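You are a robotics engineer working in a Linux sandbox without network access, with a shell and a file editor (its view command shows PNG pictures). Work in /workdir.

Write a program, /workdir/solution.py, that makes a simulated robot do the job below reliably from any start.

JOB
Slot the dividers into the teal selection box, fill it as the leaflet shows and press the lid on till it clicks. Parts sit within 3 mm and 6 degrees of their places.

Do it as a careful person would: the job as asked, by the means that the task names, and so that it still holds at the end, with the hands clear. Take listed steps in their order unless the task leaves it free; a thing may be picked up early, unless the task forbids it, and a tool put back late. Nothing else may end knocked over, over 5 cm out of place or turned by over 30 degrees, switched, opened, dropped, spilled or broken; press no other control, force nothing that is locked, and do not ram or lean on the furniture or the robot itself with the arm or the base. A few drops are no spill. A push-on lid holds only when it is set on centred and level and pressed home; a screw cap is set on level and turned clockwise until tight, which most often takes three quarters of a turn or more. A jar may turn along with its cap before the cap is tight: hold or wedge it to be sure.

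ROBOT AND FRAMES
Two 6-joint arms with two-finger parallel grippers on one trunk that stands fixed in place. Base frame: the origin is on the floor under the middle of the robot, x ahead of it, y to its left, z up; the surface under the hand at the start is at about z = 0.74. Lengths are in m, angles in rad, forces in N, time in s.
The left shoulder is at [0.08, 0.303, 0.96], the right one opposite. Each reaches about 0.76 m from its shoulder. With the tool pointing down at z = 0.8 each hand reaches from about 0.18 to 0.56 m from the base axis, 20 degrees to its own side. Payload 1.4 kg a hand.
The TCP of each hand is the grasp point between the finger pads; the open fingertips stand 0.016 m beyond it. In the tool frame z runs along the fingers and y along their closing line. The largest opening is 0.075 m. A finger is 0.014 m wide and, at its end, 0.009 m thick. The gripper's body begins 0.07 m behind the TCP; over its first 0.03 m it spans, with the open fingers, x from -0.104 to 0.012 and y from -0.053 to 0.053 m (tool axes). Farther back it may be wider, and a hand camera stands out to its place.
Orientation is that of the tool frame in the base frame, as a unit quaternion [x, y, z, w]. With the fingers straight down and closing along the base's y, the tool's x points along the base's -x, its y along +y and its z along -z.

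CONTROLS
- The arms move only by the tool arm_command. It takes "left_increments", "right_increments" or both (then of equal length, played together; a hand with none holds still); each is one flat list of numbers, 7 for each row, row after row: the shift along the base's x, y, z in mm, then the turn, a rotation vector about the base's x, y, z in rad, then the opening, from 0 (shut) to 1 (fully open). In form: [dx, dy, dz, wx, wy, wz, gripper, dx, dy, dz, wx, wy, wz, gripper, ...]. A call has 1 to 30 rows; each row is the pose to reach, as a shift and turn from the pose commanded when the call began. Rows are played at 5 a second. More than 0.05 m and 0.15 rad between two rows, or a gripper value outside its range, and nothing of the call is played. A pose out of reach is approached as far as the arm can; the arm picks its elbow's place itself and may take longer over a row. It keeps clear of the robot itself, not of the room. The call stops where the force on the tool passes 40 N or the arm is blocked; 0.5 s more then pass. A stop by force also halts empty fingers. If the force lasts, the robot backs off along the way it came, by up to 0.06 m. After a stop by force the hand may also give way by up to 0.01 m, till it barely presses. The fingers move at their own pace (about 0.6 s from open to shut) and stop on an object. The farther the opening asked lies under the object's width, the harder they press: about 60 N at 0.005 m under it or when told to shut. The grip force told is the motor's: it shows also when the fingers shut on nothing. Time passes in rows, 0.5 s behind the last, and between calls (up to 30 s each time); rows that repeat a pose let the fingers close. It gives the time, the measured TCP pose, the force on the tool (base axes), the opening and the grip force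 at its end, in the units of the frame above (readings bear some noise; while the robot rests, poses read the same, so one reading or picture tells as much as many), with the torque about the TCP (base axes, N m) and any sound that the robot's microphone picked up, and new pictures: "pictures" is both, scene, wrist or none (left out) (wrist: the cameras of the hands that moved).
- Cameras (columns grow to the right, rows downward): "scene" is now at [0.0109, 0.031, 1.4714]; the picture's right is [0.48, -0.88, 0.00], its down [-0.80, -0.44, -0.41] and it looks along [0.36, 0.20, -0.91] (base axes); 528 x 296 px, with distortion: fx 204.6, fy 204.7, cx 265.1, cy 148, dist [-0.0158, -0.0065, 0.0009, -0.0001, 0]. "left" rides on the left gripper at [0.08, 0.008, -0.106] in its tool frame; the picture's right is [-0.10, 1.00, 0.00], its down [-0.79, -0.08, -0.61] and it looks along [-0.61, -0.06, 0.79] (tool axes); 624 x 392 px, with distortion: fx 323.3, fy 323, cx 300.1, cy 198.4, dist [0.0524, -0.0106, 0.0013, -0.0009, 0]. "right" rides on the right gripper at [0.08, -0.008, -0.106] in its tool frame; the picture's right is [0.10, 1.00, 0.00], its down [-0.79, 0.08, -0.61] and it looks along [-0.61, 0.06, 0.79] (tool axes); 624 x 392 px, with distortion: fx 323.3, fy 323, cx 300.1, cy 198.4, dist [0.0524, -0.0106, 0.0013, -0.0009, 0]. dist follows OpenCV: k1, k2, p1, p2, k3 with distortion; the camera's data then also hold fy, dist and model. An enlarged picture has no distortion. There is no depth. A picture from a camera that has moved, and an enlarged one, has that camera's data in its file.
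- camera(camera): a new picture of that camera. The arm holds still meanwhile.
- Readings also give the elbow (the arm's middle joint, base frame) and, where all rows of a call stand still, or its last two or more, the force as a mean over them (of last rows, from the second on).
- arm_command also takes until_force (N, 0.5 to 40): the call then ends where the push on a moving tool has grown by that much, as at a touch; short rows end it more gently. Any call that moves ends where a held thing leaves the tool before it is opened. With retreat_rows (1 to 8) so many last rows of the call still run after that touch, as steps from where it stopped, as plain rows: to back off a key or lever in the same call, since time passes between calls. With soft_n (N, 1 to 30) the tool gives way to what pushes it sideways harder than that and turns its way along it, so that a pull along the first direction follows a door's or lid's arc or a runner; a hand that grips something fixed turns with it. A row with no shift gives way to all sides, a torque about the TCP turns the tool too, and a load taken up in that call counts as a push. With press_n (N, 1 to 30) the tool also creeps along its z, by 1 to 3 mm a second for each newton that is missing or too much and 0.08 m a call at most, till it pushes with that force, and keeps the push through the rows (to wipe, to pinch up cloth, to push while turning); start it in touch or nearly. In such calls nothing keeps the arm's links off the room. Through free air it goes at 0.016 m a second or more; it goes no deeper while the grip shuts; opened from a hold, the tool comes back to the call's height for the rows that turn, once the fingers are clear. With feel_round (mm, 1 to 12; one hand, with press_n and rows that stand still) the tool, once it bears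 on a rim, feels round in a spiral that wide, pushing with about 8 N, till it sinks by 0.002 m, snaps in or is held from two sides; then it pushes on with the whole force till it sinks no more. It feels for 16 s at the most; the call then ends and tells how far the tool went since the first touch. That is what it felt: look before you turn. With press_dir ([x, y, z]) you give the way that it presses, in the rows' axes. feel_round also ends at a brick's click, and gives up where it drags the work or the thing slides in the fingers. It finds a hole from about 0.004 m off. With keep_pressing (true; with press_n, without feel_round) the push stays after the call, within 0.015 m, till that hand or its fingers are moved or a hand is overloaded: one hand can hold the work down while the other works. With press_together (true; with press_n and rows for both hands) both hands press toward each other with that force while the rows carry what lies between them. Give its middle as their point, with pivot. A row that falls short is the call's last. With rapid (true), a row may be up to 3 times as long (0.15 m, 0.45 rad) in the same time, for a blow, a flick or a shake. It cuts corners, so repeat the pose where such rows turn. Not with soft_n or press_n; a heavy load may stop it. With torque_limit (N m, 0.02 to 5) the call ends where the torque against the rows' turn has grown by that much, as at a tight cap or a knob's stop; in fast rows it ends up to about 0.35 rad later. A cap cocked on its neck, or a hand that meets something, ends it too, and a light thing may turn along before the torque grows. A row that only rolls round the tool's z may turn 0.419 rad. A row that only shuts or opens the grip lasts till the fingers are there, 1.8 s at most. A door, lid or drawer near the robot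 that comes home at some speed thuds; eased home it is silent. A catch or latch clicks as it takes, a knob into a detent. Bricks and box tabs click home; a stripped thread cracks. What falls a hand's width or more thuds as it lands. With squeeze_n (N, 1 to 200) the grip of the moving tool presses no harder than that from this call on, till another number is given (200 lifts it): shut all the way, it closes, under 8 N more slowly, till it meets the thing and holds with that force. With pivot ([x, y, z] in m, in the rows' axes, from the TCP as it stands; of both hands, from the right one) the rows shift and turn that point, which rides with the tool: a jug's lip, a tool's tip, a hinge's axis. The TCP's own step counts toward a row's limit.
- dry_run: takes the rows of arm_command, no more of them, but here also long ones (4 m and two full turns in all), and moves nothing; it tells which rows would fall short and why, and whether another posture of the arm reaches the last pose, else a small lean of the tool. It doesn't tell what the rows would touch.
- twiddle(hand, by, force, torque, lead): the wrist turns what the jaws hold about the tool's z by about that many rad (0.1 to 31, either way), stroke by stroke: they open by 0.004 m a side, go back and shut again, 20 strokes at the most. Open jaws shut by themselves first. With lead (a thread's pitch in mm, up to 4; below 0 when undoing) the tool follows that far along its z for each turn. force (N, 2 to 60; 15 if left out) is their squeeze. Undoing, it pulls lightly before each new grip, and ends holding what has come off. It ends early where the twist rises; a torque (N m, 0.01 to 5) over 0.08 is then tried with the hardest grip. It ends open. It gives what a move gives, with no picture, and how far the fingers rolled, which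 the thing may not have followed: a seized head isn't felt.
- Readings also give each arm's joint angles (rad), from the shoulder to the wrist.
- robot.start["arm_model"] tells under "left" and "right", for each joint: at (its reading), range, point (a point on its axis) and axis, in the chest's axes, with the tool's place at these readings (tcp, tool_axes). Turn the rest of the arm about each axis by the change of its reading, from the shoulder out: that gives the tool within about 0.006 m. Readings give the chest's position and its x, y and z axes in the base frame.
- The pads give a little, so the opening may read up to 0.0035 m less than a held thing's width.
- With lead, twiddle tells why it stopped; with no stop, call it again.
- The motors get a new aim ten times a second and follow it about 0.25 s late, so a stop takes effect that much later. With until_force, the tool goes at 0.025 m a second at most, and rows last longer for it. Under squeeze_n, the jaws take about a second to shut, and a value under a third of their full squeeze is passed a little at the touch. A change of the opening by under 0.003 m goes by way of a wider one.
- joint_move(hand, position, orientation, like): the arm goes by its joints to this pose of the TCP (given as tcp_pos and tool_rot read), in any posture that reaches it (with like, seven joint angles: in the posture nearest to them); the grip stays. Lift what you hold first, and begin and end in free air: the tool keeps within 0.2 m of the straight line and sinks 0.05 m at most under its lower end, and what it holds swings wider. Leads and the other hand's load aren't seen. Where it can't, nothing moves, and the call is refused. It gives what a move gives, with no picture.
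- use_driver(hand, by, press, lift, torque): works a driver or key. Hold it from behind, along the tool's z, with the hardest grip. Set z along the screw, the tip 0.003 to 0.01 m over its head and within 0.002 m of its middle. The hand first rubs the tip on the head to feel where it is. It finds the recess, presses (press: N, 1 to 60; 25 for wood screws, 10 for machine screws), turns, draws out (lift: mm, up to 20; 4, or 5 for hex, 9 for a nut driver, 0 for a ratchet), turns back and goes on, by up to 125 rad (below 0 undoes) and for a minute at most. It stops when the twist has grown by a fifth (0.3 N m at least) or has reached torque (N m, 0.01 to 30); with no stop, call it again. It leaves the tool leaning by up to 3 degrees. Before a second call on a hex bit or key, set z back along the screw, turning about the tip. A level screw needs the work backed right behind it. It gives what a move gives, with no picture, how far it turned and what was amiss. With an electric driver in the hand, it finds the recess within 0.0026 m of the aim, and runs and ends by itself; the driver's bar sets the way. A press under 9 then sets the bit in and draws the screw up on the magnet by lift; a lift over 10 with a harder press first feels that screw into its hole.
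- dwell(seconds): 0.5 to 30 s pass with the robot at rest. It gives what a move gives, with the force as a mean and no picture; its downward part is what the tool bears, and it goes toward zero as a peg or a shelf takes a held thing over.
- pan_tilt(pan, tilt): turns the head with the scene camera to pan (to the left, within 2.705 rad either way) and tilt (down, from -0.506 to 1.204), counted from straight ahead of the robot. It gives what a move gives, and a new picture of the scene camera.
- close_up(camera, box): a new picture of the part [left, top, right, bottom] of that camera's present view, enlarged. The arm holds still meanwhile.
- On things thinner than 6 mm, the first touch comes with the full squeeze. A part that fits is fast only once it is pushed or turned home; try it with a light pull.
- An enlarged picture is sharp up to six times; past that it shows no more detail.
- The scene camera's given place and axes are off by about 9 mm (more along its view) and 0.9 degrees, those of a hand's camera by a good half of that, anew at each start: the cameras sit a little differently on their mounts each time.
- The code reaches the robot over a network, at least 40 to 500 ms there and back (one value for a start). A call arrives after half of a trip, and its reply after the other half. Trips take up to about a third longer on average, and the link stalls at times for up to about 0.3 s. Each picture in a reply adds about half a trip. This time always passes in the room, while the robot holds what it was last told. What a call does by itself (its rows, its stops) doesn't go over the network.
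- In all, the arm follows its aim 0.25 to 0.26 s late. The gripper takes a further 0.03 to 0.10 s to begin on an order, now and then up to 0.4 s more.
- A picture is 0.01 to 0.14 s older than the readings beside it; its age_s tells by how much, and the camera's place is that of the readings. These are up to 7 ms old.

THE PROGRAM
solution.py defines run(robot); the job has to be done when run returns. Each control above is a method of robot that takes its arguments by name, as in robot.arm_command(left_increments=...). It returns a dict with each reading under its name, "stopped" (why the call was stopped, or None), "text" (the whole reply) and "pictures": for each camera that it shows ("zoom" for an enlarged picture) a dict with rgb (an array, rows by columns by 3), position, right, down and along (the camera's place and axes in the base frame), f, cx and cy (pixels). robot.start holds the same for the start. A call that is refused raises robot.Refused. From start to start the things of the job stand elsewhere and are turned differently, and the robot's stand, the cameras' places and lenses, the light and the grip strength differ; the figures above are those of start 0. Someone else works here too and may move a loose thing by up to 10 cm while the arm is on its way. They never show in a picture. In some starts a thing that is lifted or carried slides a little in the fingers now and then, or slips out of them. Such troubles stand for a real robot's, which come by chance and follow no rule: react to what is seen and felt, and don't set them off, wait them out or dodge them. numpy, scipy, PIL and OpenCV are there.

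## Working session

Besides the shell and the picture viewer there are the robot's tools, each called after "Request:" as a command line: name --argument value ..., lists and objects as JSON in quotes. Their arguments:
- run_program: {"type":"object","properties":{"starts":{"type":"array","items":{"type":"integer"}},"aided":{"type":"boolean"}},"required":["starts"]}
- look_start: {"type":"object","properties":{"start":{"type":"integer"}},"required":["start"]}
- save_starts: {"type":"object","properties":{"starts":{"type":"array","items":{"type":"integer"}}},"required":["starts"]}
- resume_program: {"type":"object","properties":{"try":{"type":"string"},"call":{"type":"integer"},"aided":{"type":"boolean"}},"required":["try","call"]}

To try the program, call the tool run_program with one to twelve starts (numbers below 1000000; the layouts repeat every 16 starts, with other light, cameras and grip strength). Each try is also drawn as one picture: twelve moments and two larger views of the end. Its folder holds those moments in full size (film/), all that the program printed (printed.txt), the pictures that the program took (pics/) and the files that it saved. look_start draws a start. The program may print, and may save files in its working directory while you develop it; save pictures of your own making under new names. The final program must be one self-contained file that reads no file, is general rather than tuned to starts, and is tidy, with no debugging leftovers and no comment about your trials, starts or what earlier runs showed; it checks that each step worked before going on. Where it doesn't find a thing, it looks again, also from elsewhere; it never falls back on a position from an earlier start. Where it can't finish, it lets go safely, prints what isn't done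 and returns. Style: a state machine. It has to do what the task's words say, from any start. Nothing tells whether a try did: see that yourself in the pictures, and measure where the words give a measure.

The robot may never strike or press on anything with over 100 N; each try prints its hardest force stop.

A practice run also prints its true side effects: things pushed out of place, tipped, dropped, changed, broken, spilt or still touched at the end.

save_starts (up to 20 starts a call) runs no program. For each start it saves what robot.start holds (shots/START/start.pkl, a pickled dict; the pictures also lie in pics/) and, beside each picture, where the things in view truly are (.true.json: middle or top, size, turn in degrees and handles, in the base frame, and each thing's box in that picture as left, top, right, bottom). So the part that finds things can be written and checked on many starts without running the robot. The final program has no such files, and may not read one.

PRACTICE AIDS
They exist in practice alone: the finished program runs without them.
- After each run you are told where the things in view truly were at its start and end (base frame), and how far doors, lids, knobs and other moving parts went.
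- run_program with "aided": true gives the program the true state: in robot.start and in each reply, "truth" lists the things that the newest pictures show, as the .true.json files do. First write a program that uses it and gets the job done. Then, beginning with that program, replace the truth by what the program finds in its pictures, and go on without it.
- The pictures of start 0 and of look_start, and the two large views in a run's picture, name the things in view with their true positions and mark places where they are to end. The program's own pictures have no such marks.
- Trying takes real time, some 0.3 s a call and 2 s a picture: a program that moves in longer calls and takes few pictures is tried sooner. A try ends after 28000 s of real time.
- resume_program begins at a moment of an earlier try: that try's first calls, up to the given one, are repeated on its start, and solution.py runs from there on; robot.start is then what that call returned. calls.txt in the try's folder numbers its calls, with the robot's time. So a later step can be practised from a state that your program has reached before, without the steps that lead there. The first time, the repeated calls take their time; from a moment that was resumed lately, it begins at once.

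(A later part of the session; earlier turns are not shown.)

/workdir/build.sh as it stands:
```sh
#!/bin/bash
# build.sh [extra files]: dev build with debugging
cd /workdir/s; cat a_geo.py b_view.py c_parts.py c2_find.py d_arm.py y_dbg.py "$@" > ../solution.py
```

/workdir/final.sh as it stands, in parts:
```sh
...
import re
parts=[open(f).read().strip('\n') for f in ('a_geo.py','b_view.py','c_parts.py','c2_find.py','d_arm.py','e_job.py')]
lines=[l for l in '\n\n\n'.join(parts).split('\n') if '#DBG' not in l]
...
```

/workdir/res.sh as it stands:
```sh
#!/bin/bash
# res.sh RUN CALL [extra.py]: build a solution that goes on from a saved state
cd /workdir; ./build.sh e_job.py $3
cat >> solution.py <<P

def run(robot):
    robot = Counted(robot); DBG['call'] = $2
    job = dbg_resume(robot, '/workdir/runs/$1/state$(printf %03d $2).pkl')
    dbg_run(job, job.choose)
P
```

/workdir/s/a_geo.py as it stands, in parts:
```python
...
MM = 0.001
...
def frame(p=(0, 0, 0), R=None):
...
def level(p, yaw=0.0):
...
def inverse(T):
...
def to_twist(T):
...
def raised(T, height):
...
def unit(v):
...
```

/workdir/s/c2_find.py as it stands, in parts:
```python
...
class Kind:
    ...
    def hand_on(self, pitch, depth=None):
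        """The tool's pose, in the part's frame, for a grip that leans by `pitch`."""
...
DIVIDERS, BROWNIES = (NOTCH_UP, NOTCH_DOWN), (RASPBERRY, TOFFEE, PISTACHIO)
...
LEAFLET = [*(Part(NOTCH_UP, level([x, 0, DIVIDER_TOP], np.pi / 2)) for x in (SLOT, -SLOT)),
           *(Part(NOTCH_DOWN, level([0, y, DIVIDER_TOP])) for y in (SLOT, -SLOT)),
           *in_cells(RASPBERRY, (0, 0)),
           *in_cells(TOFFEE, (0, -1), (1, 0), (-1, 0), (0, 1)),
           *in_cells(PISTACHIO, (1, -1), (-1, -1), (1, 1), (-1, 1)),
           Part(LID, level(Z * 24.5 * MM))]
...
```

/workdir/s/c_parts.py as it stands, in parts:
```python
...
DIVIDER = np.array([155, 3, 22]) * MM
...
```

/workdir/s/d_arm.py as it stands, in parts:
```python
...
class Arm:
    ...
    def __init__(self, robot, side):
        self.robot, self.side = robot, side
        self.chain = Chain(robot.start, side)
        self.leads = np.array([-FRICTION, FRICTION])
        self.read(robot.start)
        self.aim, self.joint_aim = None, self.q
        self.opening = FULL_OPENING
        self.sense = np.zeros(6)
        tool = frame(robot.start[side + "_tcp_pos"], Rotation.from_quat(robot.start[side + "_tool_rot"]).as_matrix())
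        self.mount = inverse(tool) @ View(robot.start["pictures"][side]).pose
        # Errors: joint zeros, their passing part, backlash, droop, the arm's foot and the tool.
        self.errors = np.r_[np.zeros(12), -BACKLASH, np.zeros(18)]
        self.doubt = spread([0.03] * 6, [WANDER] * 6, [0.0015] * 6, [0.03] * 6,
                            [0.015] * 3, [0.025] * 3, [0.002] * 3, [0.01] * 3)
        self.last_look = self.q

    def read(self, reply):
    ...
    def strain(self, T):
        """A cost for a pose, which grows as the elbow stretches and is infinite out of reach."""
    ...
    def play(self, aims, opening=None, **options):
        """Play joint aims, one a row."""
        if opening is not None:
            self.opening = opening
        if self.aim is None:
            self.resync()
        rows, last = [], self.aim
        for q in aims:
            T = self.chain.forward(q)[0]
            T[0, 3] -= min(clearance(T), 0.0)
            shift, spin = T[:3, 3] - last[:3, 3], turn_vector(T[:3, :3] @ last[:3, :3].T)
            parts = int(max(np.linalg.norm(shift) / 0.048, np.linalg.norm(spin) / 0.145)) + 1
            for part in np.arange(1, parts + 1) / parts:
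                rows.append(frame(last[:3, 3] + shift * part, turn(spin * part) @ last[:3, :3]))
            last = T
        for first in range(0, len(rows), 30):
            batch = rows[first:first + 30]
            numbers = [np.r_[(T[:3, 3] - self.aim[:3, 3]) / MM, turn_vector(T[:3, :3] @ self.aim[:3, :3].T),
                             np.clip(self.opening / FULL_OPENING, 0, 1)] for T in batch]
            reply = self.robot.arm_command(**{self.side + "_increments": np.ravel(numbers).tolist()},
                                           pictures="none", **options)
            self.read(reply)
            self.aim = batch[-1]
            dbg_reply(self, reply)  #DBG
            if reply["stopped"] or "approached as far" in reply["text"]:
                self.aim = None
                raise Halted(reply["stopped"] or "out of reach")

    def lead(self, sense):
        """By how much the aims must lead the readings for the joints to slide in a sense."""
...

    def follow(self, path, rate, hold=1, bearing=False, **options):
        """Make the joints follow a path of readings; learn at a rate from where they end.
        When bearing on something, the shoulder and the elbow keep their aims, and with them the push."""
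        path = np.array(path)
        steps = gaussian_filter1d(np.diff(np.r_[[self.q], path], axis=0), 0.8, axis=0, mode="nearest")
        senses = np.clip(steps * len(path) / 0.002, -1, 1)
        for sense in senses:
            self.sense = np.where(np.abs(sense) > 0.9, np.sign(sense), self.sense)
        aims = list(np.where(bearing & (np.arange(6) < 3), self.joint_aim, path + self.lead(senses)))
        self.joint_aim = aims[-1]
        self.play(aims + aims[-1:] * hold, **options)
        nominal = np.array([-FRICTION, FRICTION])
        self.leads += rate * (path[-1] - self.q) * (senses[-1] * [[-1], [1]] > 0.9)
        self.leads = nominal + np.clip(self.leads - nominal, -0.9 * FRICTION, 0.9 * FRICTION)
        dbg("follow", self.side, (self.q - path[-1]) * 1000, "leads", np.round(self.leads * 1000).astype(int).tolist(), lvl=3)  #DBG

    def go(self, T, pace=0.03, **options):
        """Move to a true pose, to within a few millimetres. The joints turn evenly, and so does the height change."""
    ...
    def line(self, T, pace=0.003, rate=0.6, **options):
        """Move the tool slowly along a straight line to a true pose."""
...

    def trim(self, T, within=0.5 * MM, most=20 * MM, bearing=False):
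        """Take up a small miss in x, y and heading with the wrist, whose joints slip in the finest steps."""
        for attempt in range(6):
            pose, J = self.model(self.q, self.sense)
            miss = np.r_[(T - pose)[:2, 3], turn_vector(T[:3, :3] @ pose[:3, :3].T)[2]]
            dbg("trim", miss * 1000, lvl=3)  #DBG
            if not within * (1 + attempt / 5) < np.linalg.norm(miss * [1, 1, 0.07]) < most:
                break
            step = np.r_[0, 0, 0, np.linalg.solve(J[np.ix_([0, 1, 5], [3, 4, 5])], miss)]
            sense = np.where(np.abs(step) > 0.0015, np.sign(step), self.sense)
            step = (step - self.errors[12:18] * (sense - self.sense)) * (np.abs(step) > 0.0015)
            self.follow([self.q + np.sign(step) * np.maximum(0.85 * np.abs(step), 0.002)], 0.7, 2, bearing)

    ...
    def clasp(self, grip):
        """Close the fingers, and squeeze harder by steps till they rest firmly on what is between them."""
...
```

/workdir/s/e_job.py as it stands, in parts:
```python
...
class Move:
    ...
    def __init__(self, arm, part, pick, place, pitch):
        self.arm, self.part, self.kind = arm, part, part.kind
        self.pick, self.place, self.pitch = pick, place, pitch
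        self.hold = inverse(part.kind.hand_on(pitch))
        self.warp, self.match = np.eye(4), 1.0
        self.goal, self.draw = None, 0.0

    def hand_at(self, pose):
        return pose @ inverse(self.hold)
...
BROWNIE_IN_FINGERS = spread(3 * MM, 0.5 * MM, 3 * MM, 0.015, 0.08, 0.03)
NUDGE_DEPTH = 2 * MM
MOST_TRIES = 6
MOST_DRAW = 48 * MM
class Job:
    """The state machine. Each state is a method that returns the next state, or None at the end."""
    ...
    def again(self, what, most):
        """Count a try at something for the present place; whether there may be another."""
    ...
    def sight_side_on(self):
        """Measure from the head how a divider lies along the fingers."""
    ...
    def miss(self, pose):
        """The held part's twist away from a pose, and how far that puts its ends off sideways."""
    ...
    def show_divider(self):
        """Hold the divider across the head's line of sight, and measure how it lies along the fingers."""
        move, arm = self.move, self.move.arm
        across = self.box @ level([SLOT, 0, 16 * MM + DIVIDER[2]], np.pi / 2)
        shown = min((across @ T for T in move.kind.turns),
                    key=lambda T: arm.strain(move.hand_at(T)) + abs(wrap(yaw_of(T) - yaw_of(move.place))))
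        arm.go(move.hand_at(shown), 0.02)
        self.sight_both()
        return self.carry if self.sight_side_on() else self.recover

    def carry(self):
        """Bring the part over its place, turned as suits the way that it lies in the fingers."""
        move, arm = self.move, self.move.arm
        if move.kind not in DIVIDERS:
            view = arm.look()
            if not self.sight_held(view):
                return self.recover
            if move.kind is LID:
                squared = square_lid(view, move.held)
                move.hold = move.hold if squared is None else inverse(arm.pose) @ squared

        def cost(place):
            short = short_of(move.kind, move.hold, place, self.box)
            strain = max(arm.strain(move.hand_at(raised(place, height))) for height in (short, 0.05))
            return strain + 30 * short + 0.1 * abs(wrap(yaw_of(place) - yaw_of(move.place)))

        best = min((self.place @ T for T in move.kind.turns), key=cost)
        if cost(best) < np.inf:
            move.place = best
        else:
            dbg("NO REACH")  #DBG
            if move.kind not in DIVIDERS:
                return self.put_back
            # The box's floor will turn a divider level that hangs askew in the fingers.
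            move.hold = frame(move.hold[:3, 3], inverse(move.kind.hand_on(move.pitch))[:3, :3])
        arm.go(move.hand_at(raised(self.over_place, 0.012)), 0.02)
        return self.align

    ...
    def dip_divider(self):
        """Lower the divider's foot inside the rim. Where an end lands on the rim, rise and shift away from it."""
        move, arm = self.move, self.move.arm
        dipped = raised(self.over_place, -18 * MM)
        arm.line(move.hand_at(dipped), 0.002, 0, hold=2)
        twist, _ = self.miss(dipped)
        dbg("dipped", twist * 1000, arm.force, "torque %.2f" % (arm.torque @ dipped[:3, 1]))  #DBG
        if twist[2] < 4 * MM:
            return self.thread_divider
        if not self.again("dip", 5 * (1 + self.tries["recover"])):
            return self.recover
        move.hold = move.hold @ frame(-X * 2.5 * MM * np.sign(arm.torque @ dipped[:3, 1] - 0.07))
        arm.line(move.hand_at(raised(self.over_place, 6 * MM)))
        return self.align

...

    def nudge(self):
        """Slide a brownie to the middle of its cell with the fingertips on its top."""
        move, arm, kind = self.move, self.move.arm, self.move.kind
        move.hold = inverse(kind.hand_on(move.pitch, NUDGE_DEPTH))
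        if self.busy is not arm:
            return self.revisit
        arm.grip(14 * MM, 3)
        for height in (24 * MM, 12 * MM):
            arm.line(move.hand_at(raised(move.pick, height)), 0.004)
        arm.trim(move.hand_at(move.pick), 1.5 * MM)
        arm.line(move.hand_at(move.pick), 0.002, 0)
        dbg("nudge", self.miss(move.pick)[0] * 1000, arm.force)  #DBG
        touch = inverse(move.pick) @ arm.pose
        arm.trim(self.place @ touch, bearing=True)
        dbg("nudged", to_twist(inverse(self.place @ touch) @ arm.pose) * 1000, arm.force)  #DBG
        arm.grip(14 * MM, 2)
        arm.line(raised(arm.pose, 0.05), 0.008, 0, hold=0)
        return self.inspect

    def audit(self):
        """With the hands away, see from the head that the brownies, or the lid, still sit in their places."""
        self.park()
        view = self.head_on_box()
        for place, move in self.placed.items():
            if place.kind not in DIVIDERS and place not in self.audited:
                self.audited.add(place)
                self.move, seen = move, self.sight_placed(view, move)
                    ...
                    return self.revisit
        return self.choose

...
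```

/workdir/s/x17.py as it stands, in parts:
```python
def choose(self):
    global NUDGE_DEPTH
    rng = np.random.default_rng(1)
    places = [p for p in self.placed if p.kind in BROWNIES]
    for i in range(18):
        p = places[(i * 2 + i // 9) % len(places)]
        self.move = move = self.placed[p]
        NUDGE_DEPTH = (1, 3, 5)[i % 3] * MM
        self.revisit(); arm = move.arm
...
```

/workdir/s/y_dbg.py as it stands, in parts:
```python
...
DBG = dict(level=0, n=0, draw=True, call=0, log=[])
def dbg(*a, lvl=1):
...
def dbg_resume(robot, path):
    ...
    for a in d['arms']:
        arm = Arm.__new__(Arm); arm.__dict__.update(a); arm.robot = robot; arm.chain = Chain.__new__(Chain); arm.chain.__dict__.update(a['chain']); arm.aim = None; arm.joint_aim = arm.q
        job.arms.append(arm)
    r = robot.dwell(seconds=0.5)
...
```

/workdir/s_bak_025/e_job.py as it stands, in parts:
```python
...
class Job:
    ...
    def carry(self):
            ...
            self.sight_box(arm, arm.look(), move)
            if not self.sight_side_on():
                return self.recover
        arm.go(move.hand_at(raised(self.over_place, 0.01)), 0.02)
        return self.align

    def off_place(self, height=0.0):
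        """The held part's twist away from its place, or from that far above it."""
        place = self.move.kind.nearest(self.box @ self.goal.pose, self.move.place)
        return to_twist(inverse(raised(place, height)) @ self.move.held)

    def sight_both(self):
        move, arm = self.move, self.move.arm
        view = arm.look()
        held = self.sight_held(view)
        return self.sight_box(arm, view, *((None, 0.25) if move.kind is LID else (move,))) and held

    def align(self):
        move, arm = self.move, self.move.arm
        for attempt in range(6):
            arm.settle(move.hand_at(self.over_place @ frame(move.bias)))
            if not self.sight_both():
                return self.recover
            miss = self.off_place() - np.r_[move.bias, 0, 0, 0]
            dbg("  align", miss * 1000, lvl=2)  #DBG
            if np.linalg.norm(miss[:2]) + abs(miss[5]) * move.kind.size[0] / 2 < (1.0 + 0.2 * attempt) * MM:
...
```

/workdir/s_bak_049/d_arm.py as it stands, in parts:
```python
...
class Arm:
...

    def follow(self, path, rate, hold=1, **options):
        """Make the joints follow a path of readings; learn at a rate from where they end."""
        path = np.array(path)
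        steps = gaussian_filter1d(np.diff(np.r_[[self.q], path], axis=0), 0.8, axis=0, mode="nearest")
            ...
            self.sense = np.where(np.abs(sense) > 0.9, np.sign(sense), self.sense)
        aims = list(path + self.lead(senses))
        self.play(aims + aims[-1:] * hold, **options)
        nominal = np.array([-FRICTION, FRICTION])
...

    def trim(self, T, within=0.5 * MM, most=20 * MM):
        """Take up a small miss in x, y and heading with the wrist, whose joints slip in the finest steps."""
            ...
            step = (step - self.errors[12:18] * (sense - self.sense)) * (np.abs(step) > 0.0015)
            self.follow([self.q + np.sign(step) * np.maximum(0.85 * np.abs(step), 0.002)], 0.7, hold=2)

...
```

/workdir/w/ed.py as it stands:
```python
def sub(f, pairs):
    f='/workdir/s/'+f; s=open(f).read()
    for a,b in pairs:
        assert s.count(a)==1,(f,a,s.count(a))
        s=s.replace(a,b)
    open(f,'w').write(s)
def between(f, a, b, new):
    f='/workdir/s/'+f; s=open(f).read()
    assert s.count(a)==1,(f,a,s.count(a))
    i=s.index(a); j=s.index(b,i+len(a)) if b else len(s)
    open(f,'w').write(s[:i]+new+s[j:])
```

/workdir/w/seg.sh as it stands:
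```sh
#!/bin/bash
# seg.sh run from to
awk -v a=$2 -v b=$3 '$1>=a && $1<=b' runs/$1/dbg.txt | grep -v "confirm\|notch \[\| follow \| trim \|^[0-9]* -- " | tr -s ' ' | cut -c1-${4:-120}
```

```bash
cd /workdir && w/seg.sh 052_start238 0 1200 130 | grep "nudge" | head -60
```

```text
762 === nudge test 0 0.001
766 nudge [ 0.5 0.9 2.8 1.5 -2.4 1.7] [-0.1 0.6 3.4]
772 nudged [ 0.8 -0.5 2. -11.1 14.5 5. ] [-1.5 0.4 3.1]
779 === nudge test 1 0.003
784 nudge [ 1.5 -0.4 4.2 2. -9.2 3.9] [-0.5 1.2 4.9]
790 nudged [ 0.2 -1.4 0.9 18.5 4.9 -13.1] [-0.3 0.9 4.3]
797 === nudge test 2 0.005
801 nudge [0.4 0.7 5.9 1.7 0.6 2.6] [0.1 1.1 5.6]
807 nudged [ 1.1 -1.4 2.3 -10.2 6.6 3.7] [ 1.2 -2.5 6.1]
814 === nudge test 3 0.001
818 nudge [-0.1 1.3 3.1 4.5 0.3 1.9] [ 2. -1.4 4.3]
820 nudged [ -0.4 -0.4 -0.6 3.6 -13.3 -3.2] [ 2.4 -0.8 5. ]
827 === nudge test 4 0.003
832 nudge [ 0.4 -1.2 5.8 -3.9 -3.5 -1.2] [ 1.2 -1.9 5. ]
836 nudged [ 0. -0.8 -0.2 -5.6 4.9 3.4] [-2. 3.1 5.1]
843 === nudge test 5 0.005
849 nudge [ 1.3 1. 6. 3.2 -2.8 0.9] [1.1 0.8 5.8]
855 nudged [ 0.2 0.1 2.2 4.6 8.9 -1.2] [ 1.4 -1. 4.5]
862 === nudge test 6 0.001
868 nudge [-0.4 -0.3 3.9 3.2 -0.3 -0.1] [-0.3 0.6 4.3]
872 nudged [ 1. 0.2 3.4 -0.6 8.5 -1.7] [-0.7 2. 2.6]
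882 === nudge test 7 0.003
887 nudge [-0.1 -2.1 5.7 -9.2 -1.9 -1.5] [ 0.6 -0.7 6.5]
893 nudged [ 0.3 1.3 0.1 4.5 -4.7 -1.2] [ 0.2 -1.8 7.5]
902 === nudge test 8 0.005
906 nudge [ 1.8 0.7 6.7 4.5 -2. -6.8] [ 4.1 -3.9 7.8]
911 nudged [ 0.5 -0.7 0.2 -13.3 -10.5 6.1] [-1.8 2.4 5.6]
918 === nudge test 9 0.001
924 nudge [ 0.6 0.3 3.8 -0.3 0.7 1. ] [-0.9 1.2 4.2]
928 nudged [ 1.1 -0.2 2.7 -1.9 13.4 -2.7] [ 0.7 -0.6 3.5]
935 === nudge test 10 0.003
941 nudge [-0. 0.5 4.5 0.4 -2.9 -1.7] [-0.6 0.3 5.2]
946 nudged [ 1. -0.2 1.5 -7.9 3. 2. ] [-3.9 4.7 4.6]
955 === nudge test 11 0.005
960 nudge [-0.2 0.1 7.6 4.5 1.1 -1.3] [-0.2 -2.3 7.2]
965 nudged [ 0.2 -0.8 0.4 -2.2 -2.3 -1.2] [ 1. -0.6 5.8]
974 === nudge test 12 0.001
978 nudge [ 1.3 -0.1 3.9 -2.5 -0.2 1.4] [-1.5 1.3 3.4]
982 nudged [ -0.2 -0.6 -0.5 -17.5 -19.5 4.1] [ 1.3 -2.7 3.9]
989 === nudge test 13 0.003
995 nudge [-0.9 0.7 3.5 4.1 1. 1.2] [ 1.5 -0.4 5.6]
999 nudged [ -0. -0.6 0.8 -10.5 12.5 7.4] [-0.9 0.8 4.9]
1006 === nudge test 14 0.005
1010 nudge [ 1.1 -0.9 5.3 -0.5 -5.7 0.1] [-1. 0.8 4.1]
1016 nudged [ 0.6 0.7 2.2 22.6 8.1 -17.7] [ 3.3 -6.1 5. ]
1023 === nudge test 15 0.001
1028 nudge [ 1.8 -0.1 3.7 -0.1 -7.1 -0.5] [ 0.6 -1.1 5.2]
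1032 nudged [ 0.6 -0.4 0.6 -4.3 -7.1 -1.2] [0.7 0.1 4. ]
1039 === nudge test 16 0.003
1044 nudge [ 1.3 0.4 4.8 4.4 -7.2 0.1] [1.1 0.2 6.1]
1050 nudged [-0.4 -1.5 0.2 -6.9 3.7 12.5] [-0.6 0.8 6.5]
1057 === nudge test 17 0.005
1064 nudge [-0.5 1.8 7.9 1.4 4.7 -2.7] [-3. 2.8 5.5]
1068 nudged [-0.8 0.1 0.5 0.1 11.7 -0.5] [ 1.7 -1.4 4.4]
```

```bash
cd /workdir && python3 - <<'E'
import sys; sys.path.insert(0,'w')
from ed import *
sub('e_job.py',[('''        touch = inverse(move.pick) @ arm.pose
        arm.trim(self.place @ touch, bearing=True)
        dbg("nudged", to_twist(inverse(self.place @ touch) @ arm.pose) * 1000, arm.force)  #DBG
''','''        beyond = frame(unit((self.place - move.pick)[:3, 3] * [1, 1, 0]) * NUDGE_EXTRA)
        target = beyond @ self.place @ inverse(move.pick) @ arm.pose
        arm.trim(target, bearing=BEARING)
        dbg("nudged", to_twist(inverse(target) @ arm.pose) * 1000, arm.force)  #DBG
''')])
s=open('/workdir/s/x17.py').read()
s=s.replace("global NUDGE_DEPTH","global NUDGE_DEPTH, NUDGE_EXTRA, BEARING").replace("range(18)","range(27)")
s=s.replace("NUDGE_DEPTH = (1, 3, 5)[i % 3] * MM","NUDGE_DEPTH, NUDGE_EXTRA, BEARING = ((3 * MM, 2.5 * MM, True), (3 * MM, 2.5 * MM, False), (7 * MM, 2 * MM, False))[i % 3]")
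open('/workdir/s/x17.py','w').write(s)
E
./res.sh 049_start238 757 x17.py
```

```text
(no output)
```

Request:
resume_program --try "049_start238" --call 757

```text
start 238: the program ran to its end; ended at 1849 s after 473 calls; force stops 0; side effects: none; picture: runs/053_start238/film.png
truly, at the start (base frame, m): 
truly, at the end (base frame, m): cream divider middle [0.364, -0.115, 0.761], turned -90.0 degrees; cream divider middle [0.417, -0.115, 0.761], turned -90.0 degrees; cream divider middle [0.39, -0.089, 0.761], turned -180.0 degrees; cream divider middle [0.39, -0.141, 0.761], turned -180.0 degrees; raspberry brownie middle [0.391, -0.115, 0.765], turned -91.0 degrees; toffee brownie middle [0.391, -0.062, 0.765], turned 179.0 degrees; toffee brownie middle [0.39, -0.168, 0.765], turned -90.0 degrees; toffee brownie middle [0.338, -0.116, 0.765], turned 179.0 degrees; toffee brownie middle [0.443, -0.116, 0.765], turned 179.0 degrees; pistachio blondie middle [0.444, -0.166, 0.765], turned -90.0 degrees; pistachio blondie middle [0.335, -0.063, 0.765], turned -90.0 degrees; pistachio blondie middle [0.339, -0.167, 0.765], turned -90.0 degrees; pistachio blondie middle [0.444, -0.064, 0.765], turned -90.0 degrees; clear lid middle [0.506, -0.352, 0.756], turned 86.0 degrees; pink tip cover middle [0.346, 0.41, 0.761], turned -90.0 degrees; white screw ring middle [0.346, 0.47, 0.753], turned -90.0 degrees
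0 rasp depth 3.0 calls 13 left along/side/yaw [ -1.6  -0.1 -10.2]
1 toff depth 3.0 calls 15 left along/side/yaw [  1.1   0.8 -23.5]
2 toff depth 7.0 calls 15 left along/side/yaw [-1.1  0.2  2.1]
3 pist depth 3.0 calls 15 left along/side/yaw [ 1.2 -0.4 12.6]
4 pist depth 3.0 calls 15 left along/side/yaw [  0.1   0.4 -16.2]
5 toff depth 7.0 calls 14 left along/side/yaw [-1.6 -0.4 -8.3]
6 toff depth 3.0 calls 12 left along/side/yaw [  1.   -0.6 -10. ]
7 pist depth 3.0 calls 16 left along/side/yaw [  0.6  -1.  -11.2]
8 pist depth 7.0 calls 14 left along/side/yaw [-0.3 -0.1 -0.6]
9 toff depth 3.0 calls 18 left along/side/yaw [ -1.9   0.2 -11.3]
10 toff depth 3.0 calls 11 left along/side/yaw [  1.   -0.4 -10. ]
11 pist depth 7.0 calls 14 left along/side/yaw [ -1.2   0.  -10.5]
12 pist depth 3.0 calls 12 left along/side/yaw [0.7 0.8 0.1]
13 rasp depth 3.0 calls 15 left along/side/yaw [-1.8 -0.2 -3.6]
14 toff depth 7.0 calls 16 left along/side/yaw [ -0.5  -0.5 -21.9]
15 toff depth 3.0 calls 12 left along/side/yaw [-2.6 -0.2 -3.7]
16 pist depth 3.0 calls 11 left along/side/yaw [-1.3 -0.2  4.5]
17 pist depth 7.0 calls 14 left along/side/yaw [-0.7 -0.1 -4.3]
18 toff depth 3.0 calls 14 left along/side/yaw [ -1.   -0.5 -15.6]
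19 toff depth 3.0 calls 13 left along/side/yaw [-2.4  0.2 -7.3]
20 pist depth 7.0 calls 14 left along/side/yaw [-2.  -0.1 -1.6]
21 pist depth 3.0 calls 13 left along/side/yaw [2.1 0.2 2.5]
22 toff depth 3.0 calls 13 left along/side/yaw [ -1.8   0.5 -14.8]
23 toff depth 7.0 calls 15 left along/side/yaw [ -2.4   0.1 -12.4]
24 pist depth 3.0 calls 14 left along/side/yaw [-1.2 -0.3 -8.8]
25 pist depth 3.0 calls 14 left along/side/yaw [-0.4 -0.6  4.5]
26 rasp depth 7.0 calls 13 left along/side/yaw [ -1.6  -0.6 -12.3]
```

```bash
cd /workdir && python3 - <<'E'
import sys; sys.path.insert(0,'w')
from ed import *
sub('d_arm.py',[('''    def follow(self, path, rate, hold=1, bearing=False, **options):
        """Make the joints follow a path of readings; learn at a rate from where they end.
        When bearing on something, the shoulder and the elbow keep their aims, and with them the push."""
''','''    def follow(self, path, rate, hold=1, **options):
        """Make the joints follow a path of readings; learn at a rate from where they end."""
'''),
('''        aims = list(np.where(bearing & (np.arange(6) < 3), self.joint_aim, path + self.lead(senses)))
        self.joint_aim = aims[-1]
''','''        aims = list(path + self.lead(senses))
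'''),
('''    def trim(self, T, within=0.5 * MM, most=20 * MM, bearing=False):''','''    def trim(self, T, within=0.5 * MM, most=20 * MM):'''),
('''0.002)], 0.7, 2, bearing)''','''0.002)], 0.7, hold=2)'''),
('''        self.aim, self.joint_aim = None, self.q
''','''        self.aim = None
''')])
between('e_job.py','    def nudge(self):','    def audit(self):','''    def nudge(self):
        """Slide a brownie to the middle of its cell with the fingertips on its top. The hand goes
        farther by the give of the fingers and the cake, which is learnt from what the last nudge left."""
        move, arm, kind = self.move, self.move.arm, self.move.kind
        move.hold = inverse(kind.hand_on(move.pitch, 4 * MM))
        if self.busy is not arm:
            return self.revisit
        way = (self.place - move.pick)[:3, 3] * [1, 1, 0]
        move.give, move.nudged = np.clip(move.give + 0.6 * way @ move.nudged, MM, 6 * MM), unit(way)
        arm.grip(14 * MM, 3)
        for height in (26 * MM, 12 * MM):
            arm.line(move.hand_at(raised(move.pick, height)), 0.004)
        arm.trim(move.hand_at(move.pick), 1.5 * MM)
        arm.line(move.hand_at(move.pick), 0.002, 0)
        dbg("nudge", self.miss(move.pick)[0] * 1000, arm.force)  #DBG
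        target = frame(move.nudged * move.give) @ self.place @ inverse(move.pick) @ arm.pose
        arm.trim(target)
        dbg("nudged", to_twist(inverse(target) @ arm.pose) * 1000, arm.force)  #DBG
        arm.line(raised(arm.pose, 0.05), 0.008, 0, hold=0)
        return self.inspect

''')
sub('e_job.py',[('NUDGE_DEPTH = 2 * MM\n',''),
('''        self.goal, self.draw = None, 0.0
''','''        self.goal, self.draw = None, 0.0
        self.give, self.nudged = 2.5 * MM, np.zeros(3)
'''),
('''        return self.carry if self.sight_side_on() else self.recover
''','''        if not self.sight_side_on():
            return self.recover
        askew = abs(to_twist(move.hold @ move.kind.hand_on(move.pitch))[4]) > 0.1
        return self.level_divider if askew and self.again("level", 3) else self.carry

    def level_divider(self):
        """Press a divider that hangs askew on the rim, across a corner, so that it turns back in the eased fingers."""
        move, arm = self.move, self.move.arm
        upright = move.kind.hand_on(move.pitch)
        middle = to_twist(upright @ move.hold)[0]
        grips = [self.box @ level(0, yaw) @ frame([0, 58 * MM, DIVIDER[2]]) @ T @ frame(-X * middle) @ upright
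                 for yaw in np.pi / 4 * np.array([1, 3, 5, 7]) for T in move.kind.turns]
        grip = min(grips, key=lambda T: arm.strain(T) + 0.1 * np.linalg.norm(to_twist(inverse(T) @ arm.pose)[3:]))
        dbg("LEVEL", middle * 1000, arm.strain(grip))  #DBG
        arm.line(raised(arm.pose, 0.03), 0.008, 0)
        arm.go(raised(grip, 0.045), 0.02)
        arm.line(raised(grip, 0.02), 0.005)
        arm.line(raised(grip, -4 * MM), 0.002, 0, hold=3, squeeze_n=10)
        dbg("levelled", to_twist(inverse(grip) @ arm.pose) * 1000, arm.force, arm.pinch)  #DBG
        arm.clasp(move.kind.grip)
        move.hold = inverse(arm.pose) @ grip @ inverse(upright) @ frame(X * middle)
        arm.line(raised(arm.pose, 0.025), 0.006, 0)
        return self.show_divider
'''),
('''            dbg("NO REACH")  #DBG
            if move.kind not in DIVIDERS:
                return self.put_back
            # The box's floor will turn a divider level that hangs askew in the fingers.
            move.hold = frame(move.hold[:3, 3], inverse(move.kind.hand_on(move.pitch))[:3, :3])
''','''            dbg("NO REACH")  #DBG
            if move.kind not in DIVIDERS:
                return self.put_back
            if self.again("level", 3):
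                return self.level_divider
'''),
('''        if twist[2] < 4 * MM:
            return self.thread_divider
''','''        torque = arm.torque @ dipped[:3, 1] - 0.07
        if twist[2] < 4 * MM:
            return self.thread_divider if abs(torque) < 0.35 else self.recover
'''),
('np.sign(arm.torque @ dipped[:3, 1] - 0.07))','np.sign(torque))')])
sub('y_dbg.py',[("arm.aim = None; arm.joint_aim = arm.q\n","arm.aim = None\n")])
E
grep -n "def hand_on" -A6 s/c2_find.py; cat s/x13.py s/x12.py | head -50
```

```text
75:    def hand_on(self, pitch, depth=None):
76-        """The tool's pose, in the part's frame, for a grip that leans by `pitch`."""
77-        T = hand_down(0, 0, pitch)
78-        T[:3, 3] = Z * (6 * MM * abs(np.sin(pitch)) - (depth or self.depth)) - T[:3, :3] @ [-2 * MM, 0, FINGER_TIP]
79-        return T
80-
81-    def nearest(self, pose, other):

_rep = dbg_reply
def dbg_reply(arm, r):
    _rep(arm, r)
    if arm.opening < 0.04: dbg('G %.1f: w %.1f f %.1f' % (arm.opening * 1000, arm.width * 1000, r[arm.side + '_finger_force']))
_grasp = Job.grasp
def grasp(self):
    global SQUEEZE
    SQUEEZE = 40 if len(self.placed) % 2 or self.move.kind not in BROWNIES else 200
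    dbg('G squeeze', SQUEEZE)
    return _grasp(self)
Job.grasp = grasp

# dividers with a deliberate lengthwise error, then the lid on the otherwise empty box
_side = Job.sight_side_on
def _biased(self):
    ok = _side(self)
    b = [3.5, -3.5, 3.5, -3.5][len(self.placed)] * MM * (1 if self.box[1, 3] > 0 else -1)
    self.move.hold = self.move.hold @ frame(X * b)
    return ok
Job.sight_side_on = _biased
del LEAFLET[4:-1]
import re
_fin = Job.finish
def _finish(self):
    arm = self.arms[1]; self.park(arm)
    arm.go(hand_down([0.33, -0.2, 0.95], 1.57, 0))
    for yaw in (84, 90, 96):
        for z in (0.777, 0.8):
            xs = np.arange(0.24, 0.211, -0.001)[:29]; rows = []
            for x in xs:
                T = hand_down([x, -0.15, z], np.radians(yaw), 0)
                rows += list(np.r_[(T[:3, 3] - arm.aim[:3, 3]) / MM, turn_vector(T[:3, :3] @ arm.aim[:3, :3].T), 0.3])
            m = re.search(r'row (\d+): ([^;)]*)', self.robot.dry_run(right_increments=rows)['text'])
            x = xs[int(m.group(1)) - 1] if m else 0
            dbg('limit', yaw, z, round(x * 1000), round(1000 * clearance(hand_down([x, -0.15, z], np.radians(yaw), 0)), 1))
    return _fin(self)
Job.finish = _finish
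```

```bash
cd /workdir && python3 - <<'E'
import sys; sys.path.insert(0,'w')
from ed import *
sub('e_job.py',[('''        move.hold = inverse(arm.pose) @ grip @ inverse(upright) @ frame(X * middle)
''','''        move.hold = inverse(upright) @ frame(X * middle)
''')])
E
cat > s/x18.py <<'E'

del LEAFLET[4:]
_dip = Job.dip_divider
def dip_divider(self):
    move, arm = self.move, self.move.arm
    if self.tries['x']: return _dip(self)
    self.tries['x'] = 1
    n = len(self.placed)
    off = frame(X * (12 * MM if n % 2 else -12 * MM))
    arm.line(move.hand_at(self.over_place @ off))
    arm.line(move.hand_at(raised(self.over_place @ off, -[22, 26, 30, 20][n] * MM)), 0.003, 0, hold=2, squeeze_n=8)
    arm.clasp(move.kind.grip)
    return self.recover
Job.dip_divider = dip_divider
E
./build.sh e_job.py x18.py
```

```text
(no output)
```

Request:
run_program --starts '[240,233,237]'

```text
start 240: the program ran to its end; ended at 492 s after 278 calls; force stops 0; side effects: none; picture: runs/054_start240/film.png
truly, at the start (base frame, m): 
truly, at the end (base frame, m): 
The box is filled and its lid is on.

start 233: the program ran to its end; ended at 458 s after 258 calls; force stops 0; side effects: none; picture: runs/054_start233/film.png
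truly, at the start (base frame, m): 
truly, at the end (base frame, m): cream divider middle [0.416, -0.015, 0.761], turned -90.0 degrees; cream divider middle [0.363, -0.015, 0.761], turned -90.0 degrees; cream divider middle [0.389, 0.011, 0.761], turned -180.0 degrees; cream divider middle [0.39, -0.042, 0.761], turned -180.0 degrees; raspberry brownie middle [0.339, 0.259, 0.759], turned -114.0 degrees; toffee brownie middle [0.404, 0.386, 0.759], turned -121.0 degrees; toffee brownie middle [0.472, 0.351, 0.759], turned -116.0 degrees; toffee brownie middle [0.525, 0.319, 0.759], turned -133.0 degrees; toffee brownie middle [0.507, 0.253, 0.759], turned -114.0 degrees; pistachio blondie middle [0.372, 0.322, 0.759], turned -121.0 degrees; pistachio blondie middle [0.439, 0.288, 0.759], turned -116.0 degrees; pistachio blondie middle [0.415, 0.215, 0.759], turned 149.0 degrees; pistachio blondie middle [0.475, 0.19, 0.759], turned -114.0 degrees; clear lid middle [0.545, -0.271, 0.756], turned -107.0 degrees; pink tip cover middle [0.346, 0.51, 0.761], turned -90.0 degrees; orange tip cover middle [0.409, 0.51, 0.761], turned -90.0 degrees
The box is filled and its lid is on.

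start 237: the program ran to its end; ended at 429 s after 269 calls; force stops 0; side effects: none; picture: runs/054_start237/film.png
truly, at the start (base frame, m): 
truly, at the end (base frame, m): cream divider middle [0.364, -0.116, 0.761], turned -90.0 degrees; cream divider middle [0.417, -0.116, 0.761], turned -90.0 degrees; cream divider middle [0.39, -0.143, 0.761], turned 0.0 degrees; cream divider middle [0.39, -0.089, 0.761], turned 0.0 degrees; raspberry brownie middle [0.328, 0.054, 0.759], turned 24.0 degrees; toffee brownie middle [0.333, 0.216, 0.759], turned -145.0 degrees; toffee brownie middle [0.399, 0.208, 0.759], turned -89.0 degrees; toffee brownie middle [0.483, 0.208, 0.759], turned 37.0 degrees; toffee brownie middle [0.475, 0.136, 0.759], turned -87.0 degrees; pistachio blondie middle [0.323, 0.137, 0.759], turned -94.0 degrees; pistachio blondie middle [0.399, 0.137, 0.759], turned -89.0 degrees; pistachio blondie middle [0.398, 0.066, 0.759], turned -92.0 degrees; pistachio blondie middle [0.465, 0.045, 0.759], turned -90.0 degrees; clear lid middle [0.561, -0.413, 0.756], turned -82.0 degrees; pink tip cover middle [0.346, 0.41, 0.761], turned -90.0 degrees; white screw ring middle [0.346, 0.47, 0.753], turned -90.0 degrees
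The box is filled and its lid is on.
```

```bash
cd /workdir && for s in 240 233 237; do echo "# $s"; grep -E "side on|LEVEL|levelled|RECOVER|dipped|NO REACH|placed|==" runs/054_start$s/dbg.txt | tr -s ' ' | cut -c1-110; done
```

```text
# 240
40 == 0 notch-up divider right [ 238.7 -154. 770.3] yaw 86>86 pitch 0.0
53 == 0 notch-up divider right [ 252.4 -152.1 769.6] yaw 86>90 pitch 0.1
67 side on [ 0.1 -0.1 0.4 -4.7 -2.4 -0.1] share 1.00 n 58
78 RECOVER 2.1 [299.7 62.1 810. ]
84 side on [ 1. -0. 0.4 -2.3 83.6 0.8] share 0.97 n 57
94 dipped [ 3.5 -0.9 6.5 -2.5 -15.7 -2.1] [-0.8 0.4 6.2] torque -0.06
101 dipped [ 0.1 -2.4 2.1 -2.9 1.8 -6.9] [-0.4 0.4 4.2] torque 0.08
116 placed notch-u [26. 0.] world [ 0.9 -0.2] -0.2 deg share 0.98
116 == 1 notch-up divider right [ 218. -152.8 769.8] yaw 86>90 pitch 0.0
129 side on [ 0.2 0.1 -2. -3.8 -2.3 -0.1] share 1.00 n 55
142 RECOVER 2.1 [245. 86.6 801.6]
148 side on [ -2.1 0.1 -1.2 -3. -226.4 -0.9] share 1.00 n 40
148 LEVEL -2.3984065713262157 0.04492455057705156
152 levelled [ 1.9 -0.8 -1.2 -1.2 2.1 -0.8] [0.3 1.3 5.3] 10.8
157 side on [ 1.6 0.1 -1.1 -4. -30.9 -0. ] share 0.98 n 51
165 dipped [ 1.2 0.6 1.8 -0.4 -9.4 -3.3] [ 0. -1.4 2.2] torque 0.05
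173 placed notch-u [-26. 0.] world [-0.1 1. ] 0.1 deg share 0.98
173 == 2 notch-down divider right [ 283.2 -159.5 769.9] yaw 86>180 pitch 0.0
186 side on [ 1.3 0. -0.8 -4.9 0.2 -0.2] share 1.00 n 54
203 RECOVER 2.1 [290.6 105. 802.2]
209 side on [ 1.7 0.1 -1.3 -0.8 218.3 1.4] share 1.00 n 60
209 LEVEL 2.790885022013783 0.0
213 levelled [ 2.6 -0.8 0.6 5.3 14. -0.3] [-3.7 -4.9 7. ] 11.9
219 side on [ -1.7 0.1 -0.7 -3.2 -23.2 -0.1] share 0.98 n 45
225 dipped [ 0.3 0.9 -0.7 1.2 -0.2 -1.1] [1.4 0.6 2.8] torque -0.16
233 placed notch-d [ 0. 26.] world [-0.1 0.2] -0.2 deg share 0.89
233 == 3 notch-down divider right [ 318.2 -164.7 769.9] yaw 85>-0 pitch 0.0
248 side on [ 1.7 0.1 -1.5 -3.1 1.8 -0. ] share 1.00 n 44
255 RECOVER 2.1 [278.7 50.8 807.1]
261 side on [ -0.8 0. -0.4 -3.7 -98.1 -0.4] share 0.97 n 34
268 dipped [ 0.4 -0.2 1.1 -3.3 -2.2 2.5] [-0.8 0.9 2.9] torque 0.01
276 placed notch-d [ 0. -26.] world [ 0.9 -0.8] -0.1 deg share 0.86
# 233
40 == 0 notch-up divider right [ 284.7 -287.5 770.5] yaw 68>90 pitch 0.1
54 side on [ 1.4 0.2 -1.7 3. 11.6 -0. ] share 1.00 n 66
65 RECOVER 2.1 [413.3 -47.1 807.4]
71 side on [ 1.4 0.1 0.2 6.1 144. 0.9] share 1.00 n 68
71 LEVEL 2.707746793040807 0.0
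75 levelled [ 0. -0.5 -1. 6.9 -0. 3.9] [ 0.4 -0.7 7.3] 10.7
80 side on [-1.3 0.2 -3.3 4.5 0.8 0.1] share 1.00 n 66
87 dipped [-0.4 0.5 -0.1 0.8 -0.9 -1. ] [-2.4 -0.9 2.4] torque 0.14
95 placed notch-u [26. 0.] world [0. 1.3] 0.3 deg share 0.71
95 == 1 notch-up divider right [ 312.6 -299.1 770.8] yaw 68>90 pitch 0.0
107 side on [ 1.9 0.1 -1. 1.5 13.5 -0. ] share 1.00 n 61
124 RECOVER 2.2 [362. -25. 799.4]
130 side on [ -2.7 0.2 -2.1 4.2 -218.2 -2. ] share 1.00 n 59
130 LEVEL 0.1957247562960891 0.0
134 levelled [ 3.2 0.3 -1.8 4.3 18.9 2.1] [ 0.4 -0.5 8.3] 11.6
140 side on [ 1.6 0.4 -4.3 5.3 -15.5 -0.3] share 1.00 n 63
144 dipped [-0.8 0.3 -0.5 0. -0.8 -1.4] [-0.3 0.2 2.3] torque 0.10
152 placed notch-u [-26. 0.] world [-1. 0.4] 0.2 deg share 0.92
152 == 2 notch-down divider right [ 342.2 -317.2 770.7] yaw 67>-0 pitch 0.1
165 side on [ 7.8 0.2 -1.6 -0.7 11.9 0. ] share 1.00 n 68
171 RECOVER 2.4 [367.4 -3.6 803.6]
177 side on [ 2.3 0.2 -2.1 4.1 243. 0.7] share 1.00 n 69
177 LEVEL 10.004302953919877 0.0
181 levelled [-1.2 -1.1 -1. 1.2 -9.8 0.8] [0. 1. 6.2] 11.7
187 side on [-2. 0.1 -1.5 3. 17.8 0.1] share 1.00 n 68
191 dipped [-0.5 0.6 -0. -1.1 0.3 1.1] [-1.5 0.8 1.9] torque 0.04
202 placed notch-d [ 0. 26.] world [0.6 1. ] 0.1 deg share 0.77
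202 == 3 notch-down divider right [ 375.1 -326.1 770. ] yaw 67>-0 pitch 0.0
214 side on [ 3. 0.2 -2.2 2. 11.8 0. ] share 1.00 n 63
221 RECOVER 1.8 [393.3 -54.8 808. ]
227 side on [ -0.7 0.2 -1.6 3.6 -118.8 -1.1] share 1.00 n 59
227 LEVEL 2.4329117324801106 0.0
231 levelled [ 2.2 0. -1.4 3.8 12.9 1.5] [-1.3 -0.3 7.9] 11.2
236 side on [ 0.8 0.2 -1.8 3.2 -6.1 -0.2] share 1.00 n 63
242 dipped [-2.3 -1.2 8.8 4.5 12.4 5.7] [0.1 1. 6.8] torque 0.31
248 dipped [-0.6 -1.3 -0.4 1.8 -3.2 -0.2] [-0.4 0. 2.8] torque 0.03
256 placed notch-d [ 0. -26.] world [ 0.9 -0.3] 0.3 deg share 0.75
# 237
40 == 0 notch-up divider right [ 335.2 -372.8 770.5] yaw -69>-90 pitch 0.0
53 side on [ 2.3 -0.1 -1.6 0. 7.5 0.1] share 0.98 n 60
66 RECOVER 1.5 [ 436.1 -103.1 805.9]
72 side on [ 1.2 0.1 -0.7 3.7 143.9 1.5] share 1.00 n 67
72 LEVEL 3.853812172455634 0.0
76 levelled [ 1.2 -0.5 -0.3 -4.6 7.1 1.8] [-1.3 1.9 7.3] 9.4
82 side on [-0.6 0. -0.7 -0.4 -1.6 0.9] share 1.00 n 60
88 dipped [ 1. 1.7 1.4 5.6 1.1 -1.1] [-1.8 0.8 4.5] torque -0.10
99 placed notch-u [26. 0.] world [ 1.1 -0.3] 0.1 deg share 1.00
99 == 1 notch-up divider right [ 300.6 -384. 770.3] yaw -69>-90 pitch 0.0
112 side on [-0.9 -0. -1.2 -1.8 2. 0.9] share 1.00 n 61
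122 RECOVER 2.0 [ 381.1 -128.6 801.1]
128 side on [ -1.5 0.1 0.5 4.7 -194. 0.5] share 1.00 n 57
128 LEVEL -2.0594325040774906 0.0
132 levelled [ 1.9 0.3 0.7 -7.9 8.5 0.4] [-1.9 -0.4 7.9] 10.6
138 side on [ 1.5 -0. -0.4 -0.2 -7.2 0.2] share 0.98 n 60
145 dipped [ 0.2 0.1 0.4 -6.5 1.2 -4. ] [ 1.2 -1.4 4.2] torque 0.01
162 placed notch-u [-26. 0.] world [-0.3 -1.2] -0.2 deg share 1.00
162 == 2 notch-down divider right [ 389.3 -348. 770.4] yaw -69>-0 pitch 0.0
176 side on [ 0.6 -0. -1.3 -0.5 0.3 0.6] share 1.00 n 62
183 RECOVER 1.5 [394.4 -95.4 803.2]
189 side on [ 1.1 0.1 -0.1 3.7 215.6 1.3] share 0.97 n 66
189 LEVEL 1.8776129519188842 0.0
193 levelled [ 0.7 -0.8 -0.9 1.3 0.2 -3.9] [0. 0.5 7.8] 9.6
200 side on [-1.7 0.1 -2.1 -0.8 2.9 0.1] share 0.98 n 62
207 dipped [-0.1 -0.2 0.8 0.3 -3.6 -4. ] [0.2 0.1 3.6] torque 0.06
215 placed notch-d [ 0. 26.] world [0.4 1. ] 0.0 deg share 0.88
215 == 3 notch-down divider right [ 361.5 -356.2 770.5] yaw -70>-0 pitch 0.0
228 side on [ 0.7 -0. -0.9 -1.2 13.9 0.2] share 1.00 n 60
238 RECOVER 1.8 [ 416.1 -146.5 807.1]
244 side on [ -2.5 0.1 -0.9 1. -118.6 -0.9] share 0.98 n 59
244 LEVEL -1.3914052917079678 0.0
248 levelled [-0.7 0.4 -1. -3.5 0.8 -1.1] [ 0.3 -0.2 5.9] 12.9
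255 side on [ 1.9 0. -0.1 0.8 -22. 0.1] share 1.00 n 61
259 dipped [-1.2 -0.5 0.2 2.3 -0.6 -2.8] [ 0.9 -1. 3.7] torque 0.11
267 placed notch-d [ 0. -26.] world [ 0.4 -1. ] -0.1 deg share 0.90
```

```bash
cd /workdir && awk '/== 13/{p=1} p' runs/049_start236/dbg.txt | grep -v "confirm\| follow \| trim \|^[0-9]* -- " | tr -s ' ' | cut -c1-120 | head -50; cat w/hv.py
```

```text
516 == 13 lid right [ 558.8 -317.6 773.5] yaw 114>91 pitch 0.0
518 square lid 24.8 deg, 73.1
518 found [('lid', [557, -319, 776])]
520 aim [-1.4 -0.9 1.4 2.9 4.7 -0.2] share 1.00 s 0.5
520 miss [ -3.2 1.7 -6.9 -0. 10. -16.5]
528 last look [-1.1 0.9 0.1 0.2 0.5 -0. ] share 0.88
529 clasp 26.1/36.8
530 clasp 26.1/37.3
530 grasp off [ 3. 0. 0.5 12.8 8. 2.1] width 26.1 37.3
532 seek held [-1.6 0. 1. 1. 3. -0. ] share 1.00 n 21 w 26.1
532 square lid -2.1 deg, 25.8
535 seek held [-9.1 0. 8.2 -0.2 79.3 0. ] share 0.52 n 11 w 26.1
535 box right [-2.7 -2.3 -0.1 -4.3 7.7 0.9] share 0.62 n 56 s 3.0
535 align [ -43.5 -28.1 20. -109.7 229.6 -1.4]
535 RECOVER 26.1 [381.1 -62.9 839.5]
539 seek held [ 0.8 0. -0.9 0.2 -0.7 0. ] share 0.57 n 12 w 26.1
539 square lid 9.8 deg, 21.2
542 seek held [-2.2 -0.1 -0. -7.7 3.1 0. ] share 0.62 n 13 w 26.1
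542 box right [ 0.5 -2.1 -0.7 -1.6 1.6 -3.2] share 0.69 n 67 s 2.1
542 align [-44.5 -6.2 16.2 -43.4 205.3 14.3]
542 RECOVER 26.1 [359.5 -62.5 836.6]
546 seek held [-0.1 -0.1 0.1 -5.9 1.5 0. ] share 0.62 n 13 w 26.1
546 square lid 16.0 deg, 3.4
549 seek held [-0.4 -0.1 0.4 -7.2 1.3 0. ] share 0.67 n 14 w 26.3
549 box right [ 0.9 -0.9 -0. 1. -0.6 -1. ] share 0.78 n 58 s 1.8
549 align [-44.4 0.7 18.9 -27.2 210.3 3.9]
549 RECOVER 26.3 [352.4 -62.1 838.5]
552 PUT BACK
567 square lid 23.7 deg, 272.1
567 found [('lid', [620, -422, 773])]
567 survey ['lid']
567 == 13 lid right [ 620.1 -421.8 773.2] yaw 24>1 pitch 0.5
569 askew knob [ 618.9 -422.1 780.8 -20.5 -14.6 -0. ] share 1.00 n 32
569 square lid 24.2 deg, 207.9
569 found [('lid', [619, -422, 781])]
571 aim [-3.3 -0.9 -0.2 -2.3 -0.3 -1. ] share 1.00 s 0.9
571 miss [ 8.6 -0.6 6. 2.8 -23.9 -0.8]
573 aim [ 1.5 -2. 3.1 -5.5 -9.8 0.2] share 1.00 s 1.0
573 miss [ 0.7 2. -6.6 -0.5 3.4 13.6]
578 last look [-0.5 2. -1.1 0.4 0.7 0. ] share 1.00
579 clasp 26.1/33.7
580 clasp 26.1/34.3
580 grasp off [ 0.2 0. -3.9 11.8 -6.7 0.8] width 26.1 34.3
582 seek held [ 0.4 0.1 -0.3 2.6 2.9 -0. ] share 1.00 n 23 w 26.1
582 square lid 0.0 deg, 21.0
585 seek held [ 0. 0. -0.1 -0.2 -1.3 0. ] share 0.91 n 21 w 26.1
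585 box right [-0.2 -0.5 -1.3 -2.2 2.3 -5.3] share 0.86 n 72 s 1.6
585 align [-0.7 -2.1 -2.3 -4.3 3.9 -1. ]
592 seek held [ 0.1 0. -0. -0.7 -0.3 0. ] share 0.91 n 21 w 26.1
592 box right [ 0.3 1.1 0.6 1.7 -0.6 -1.4] share 0.84 n 71 s 2.2
import sys,pickle,json,glob; sys.path.insert(0,'/workdir')
from solution import *
import solution
DBG['draw']=False
def pic(f):
    p=json.load(open(f[:-4]+'.json')); p['rgb']=cv2.imread(f)[...,::-1].copy(); return p
def load(p):
    class R:
        def dwell(s,**k): return pickle.load(open('/workdir/shots/0/start.pkl','rb'))
    return dbg_resume(R(),p)
def survey_views(run):
    j=load(sorted(glob.glob(f'/workdir/runs/{run}/state*.pkl'))[0]); V=[]
    for f in sorted(glob.glob(f'/workdir/runs/{run}/pics/*_zoom.png'))[1:7]:
        v=View(pic(f)); v.pose=j.scene_fix@v.pose; V.append(v)
    return j,V
import re,os
def hand_pics(run):
    """call number -> picture file, for the camera calls"""
    calls=[int(l.split()[0]) for l in open(f'/workdir/runs/{run}/calls.txt') if l.strip().endswith('camera')]
    files=sorted((f for f in glob.glob(f'/workdir/runs/{run}/pics/*.png') if re.search(r'_(left|right)\.png',f) and '/000_' not in f),key=lambda f:int(os.path.basename(f).split('_')[0]))
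    return dict(zip(calls,files))
```

```bash
cd /workdir && ls runs/049_start236/fit53* runs/049_start236/fit54* runs/049_start236/fit55* | tr '\n' ' '; python3 w/mont.py /tmp/m.png 2 0.6 runs/049_start236/fit532_*.jpg $(ls runs/049_start236/fit535_*.jpg | head -3); ls runs/049_start236/pics | tail -30 | tr '\n' ' '
```

```text
runs/049_start236/fit532_378.jpg runs/049_start236/fit532_379.jpg runs/049_start236/fit535_380.jpg runs/049_start236/fit535_381.jpg runs/049_start236/fit535_382.jpg runs/049_start236/fit539_383.jpg runs/049_start236/fit539_384.jpg runs/049_start236/fit542_385.jpg runs/049_start236/fit542_386.jpg runs/049_start236/fit542_387.jpg runs/049_start236/fit546_388.jpg runs/049_start236/fit546_389.jpg runs/049_start236/fit549_390.jpg runs/049_start236/fit549_391.jpg runs/049_start236/fit549_392.jpg 613_zoom.json 613_zoom.png 614_zoom.json 614_zoom.png 615_zoom.json 615_zoom.png 616_zoom.json 616_zoom.png 617_zoom.json 617_zoom.png 619_right.json 619_right.png 621_right.json 621_right.png 623_right.json 623_right.png 628_right.json 628_right.png 632_right.json 632_right.png 635_right.json 635_right.png 643_right.json 643_right.png 645_right.json 645_right.png 655_right.json 655_right.png 657_zoom.json 657_zoom.png ls: cannot access 'runs/049_start236/fit55*': No such file or directory
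```

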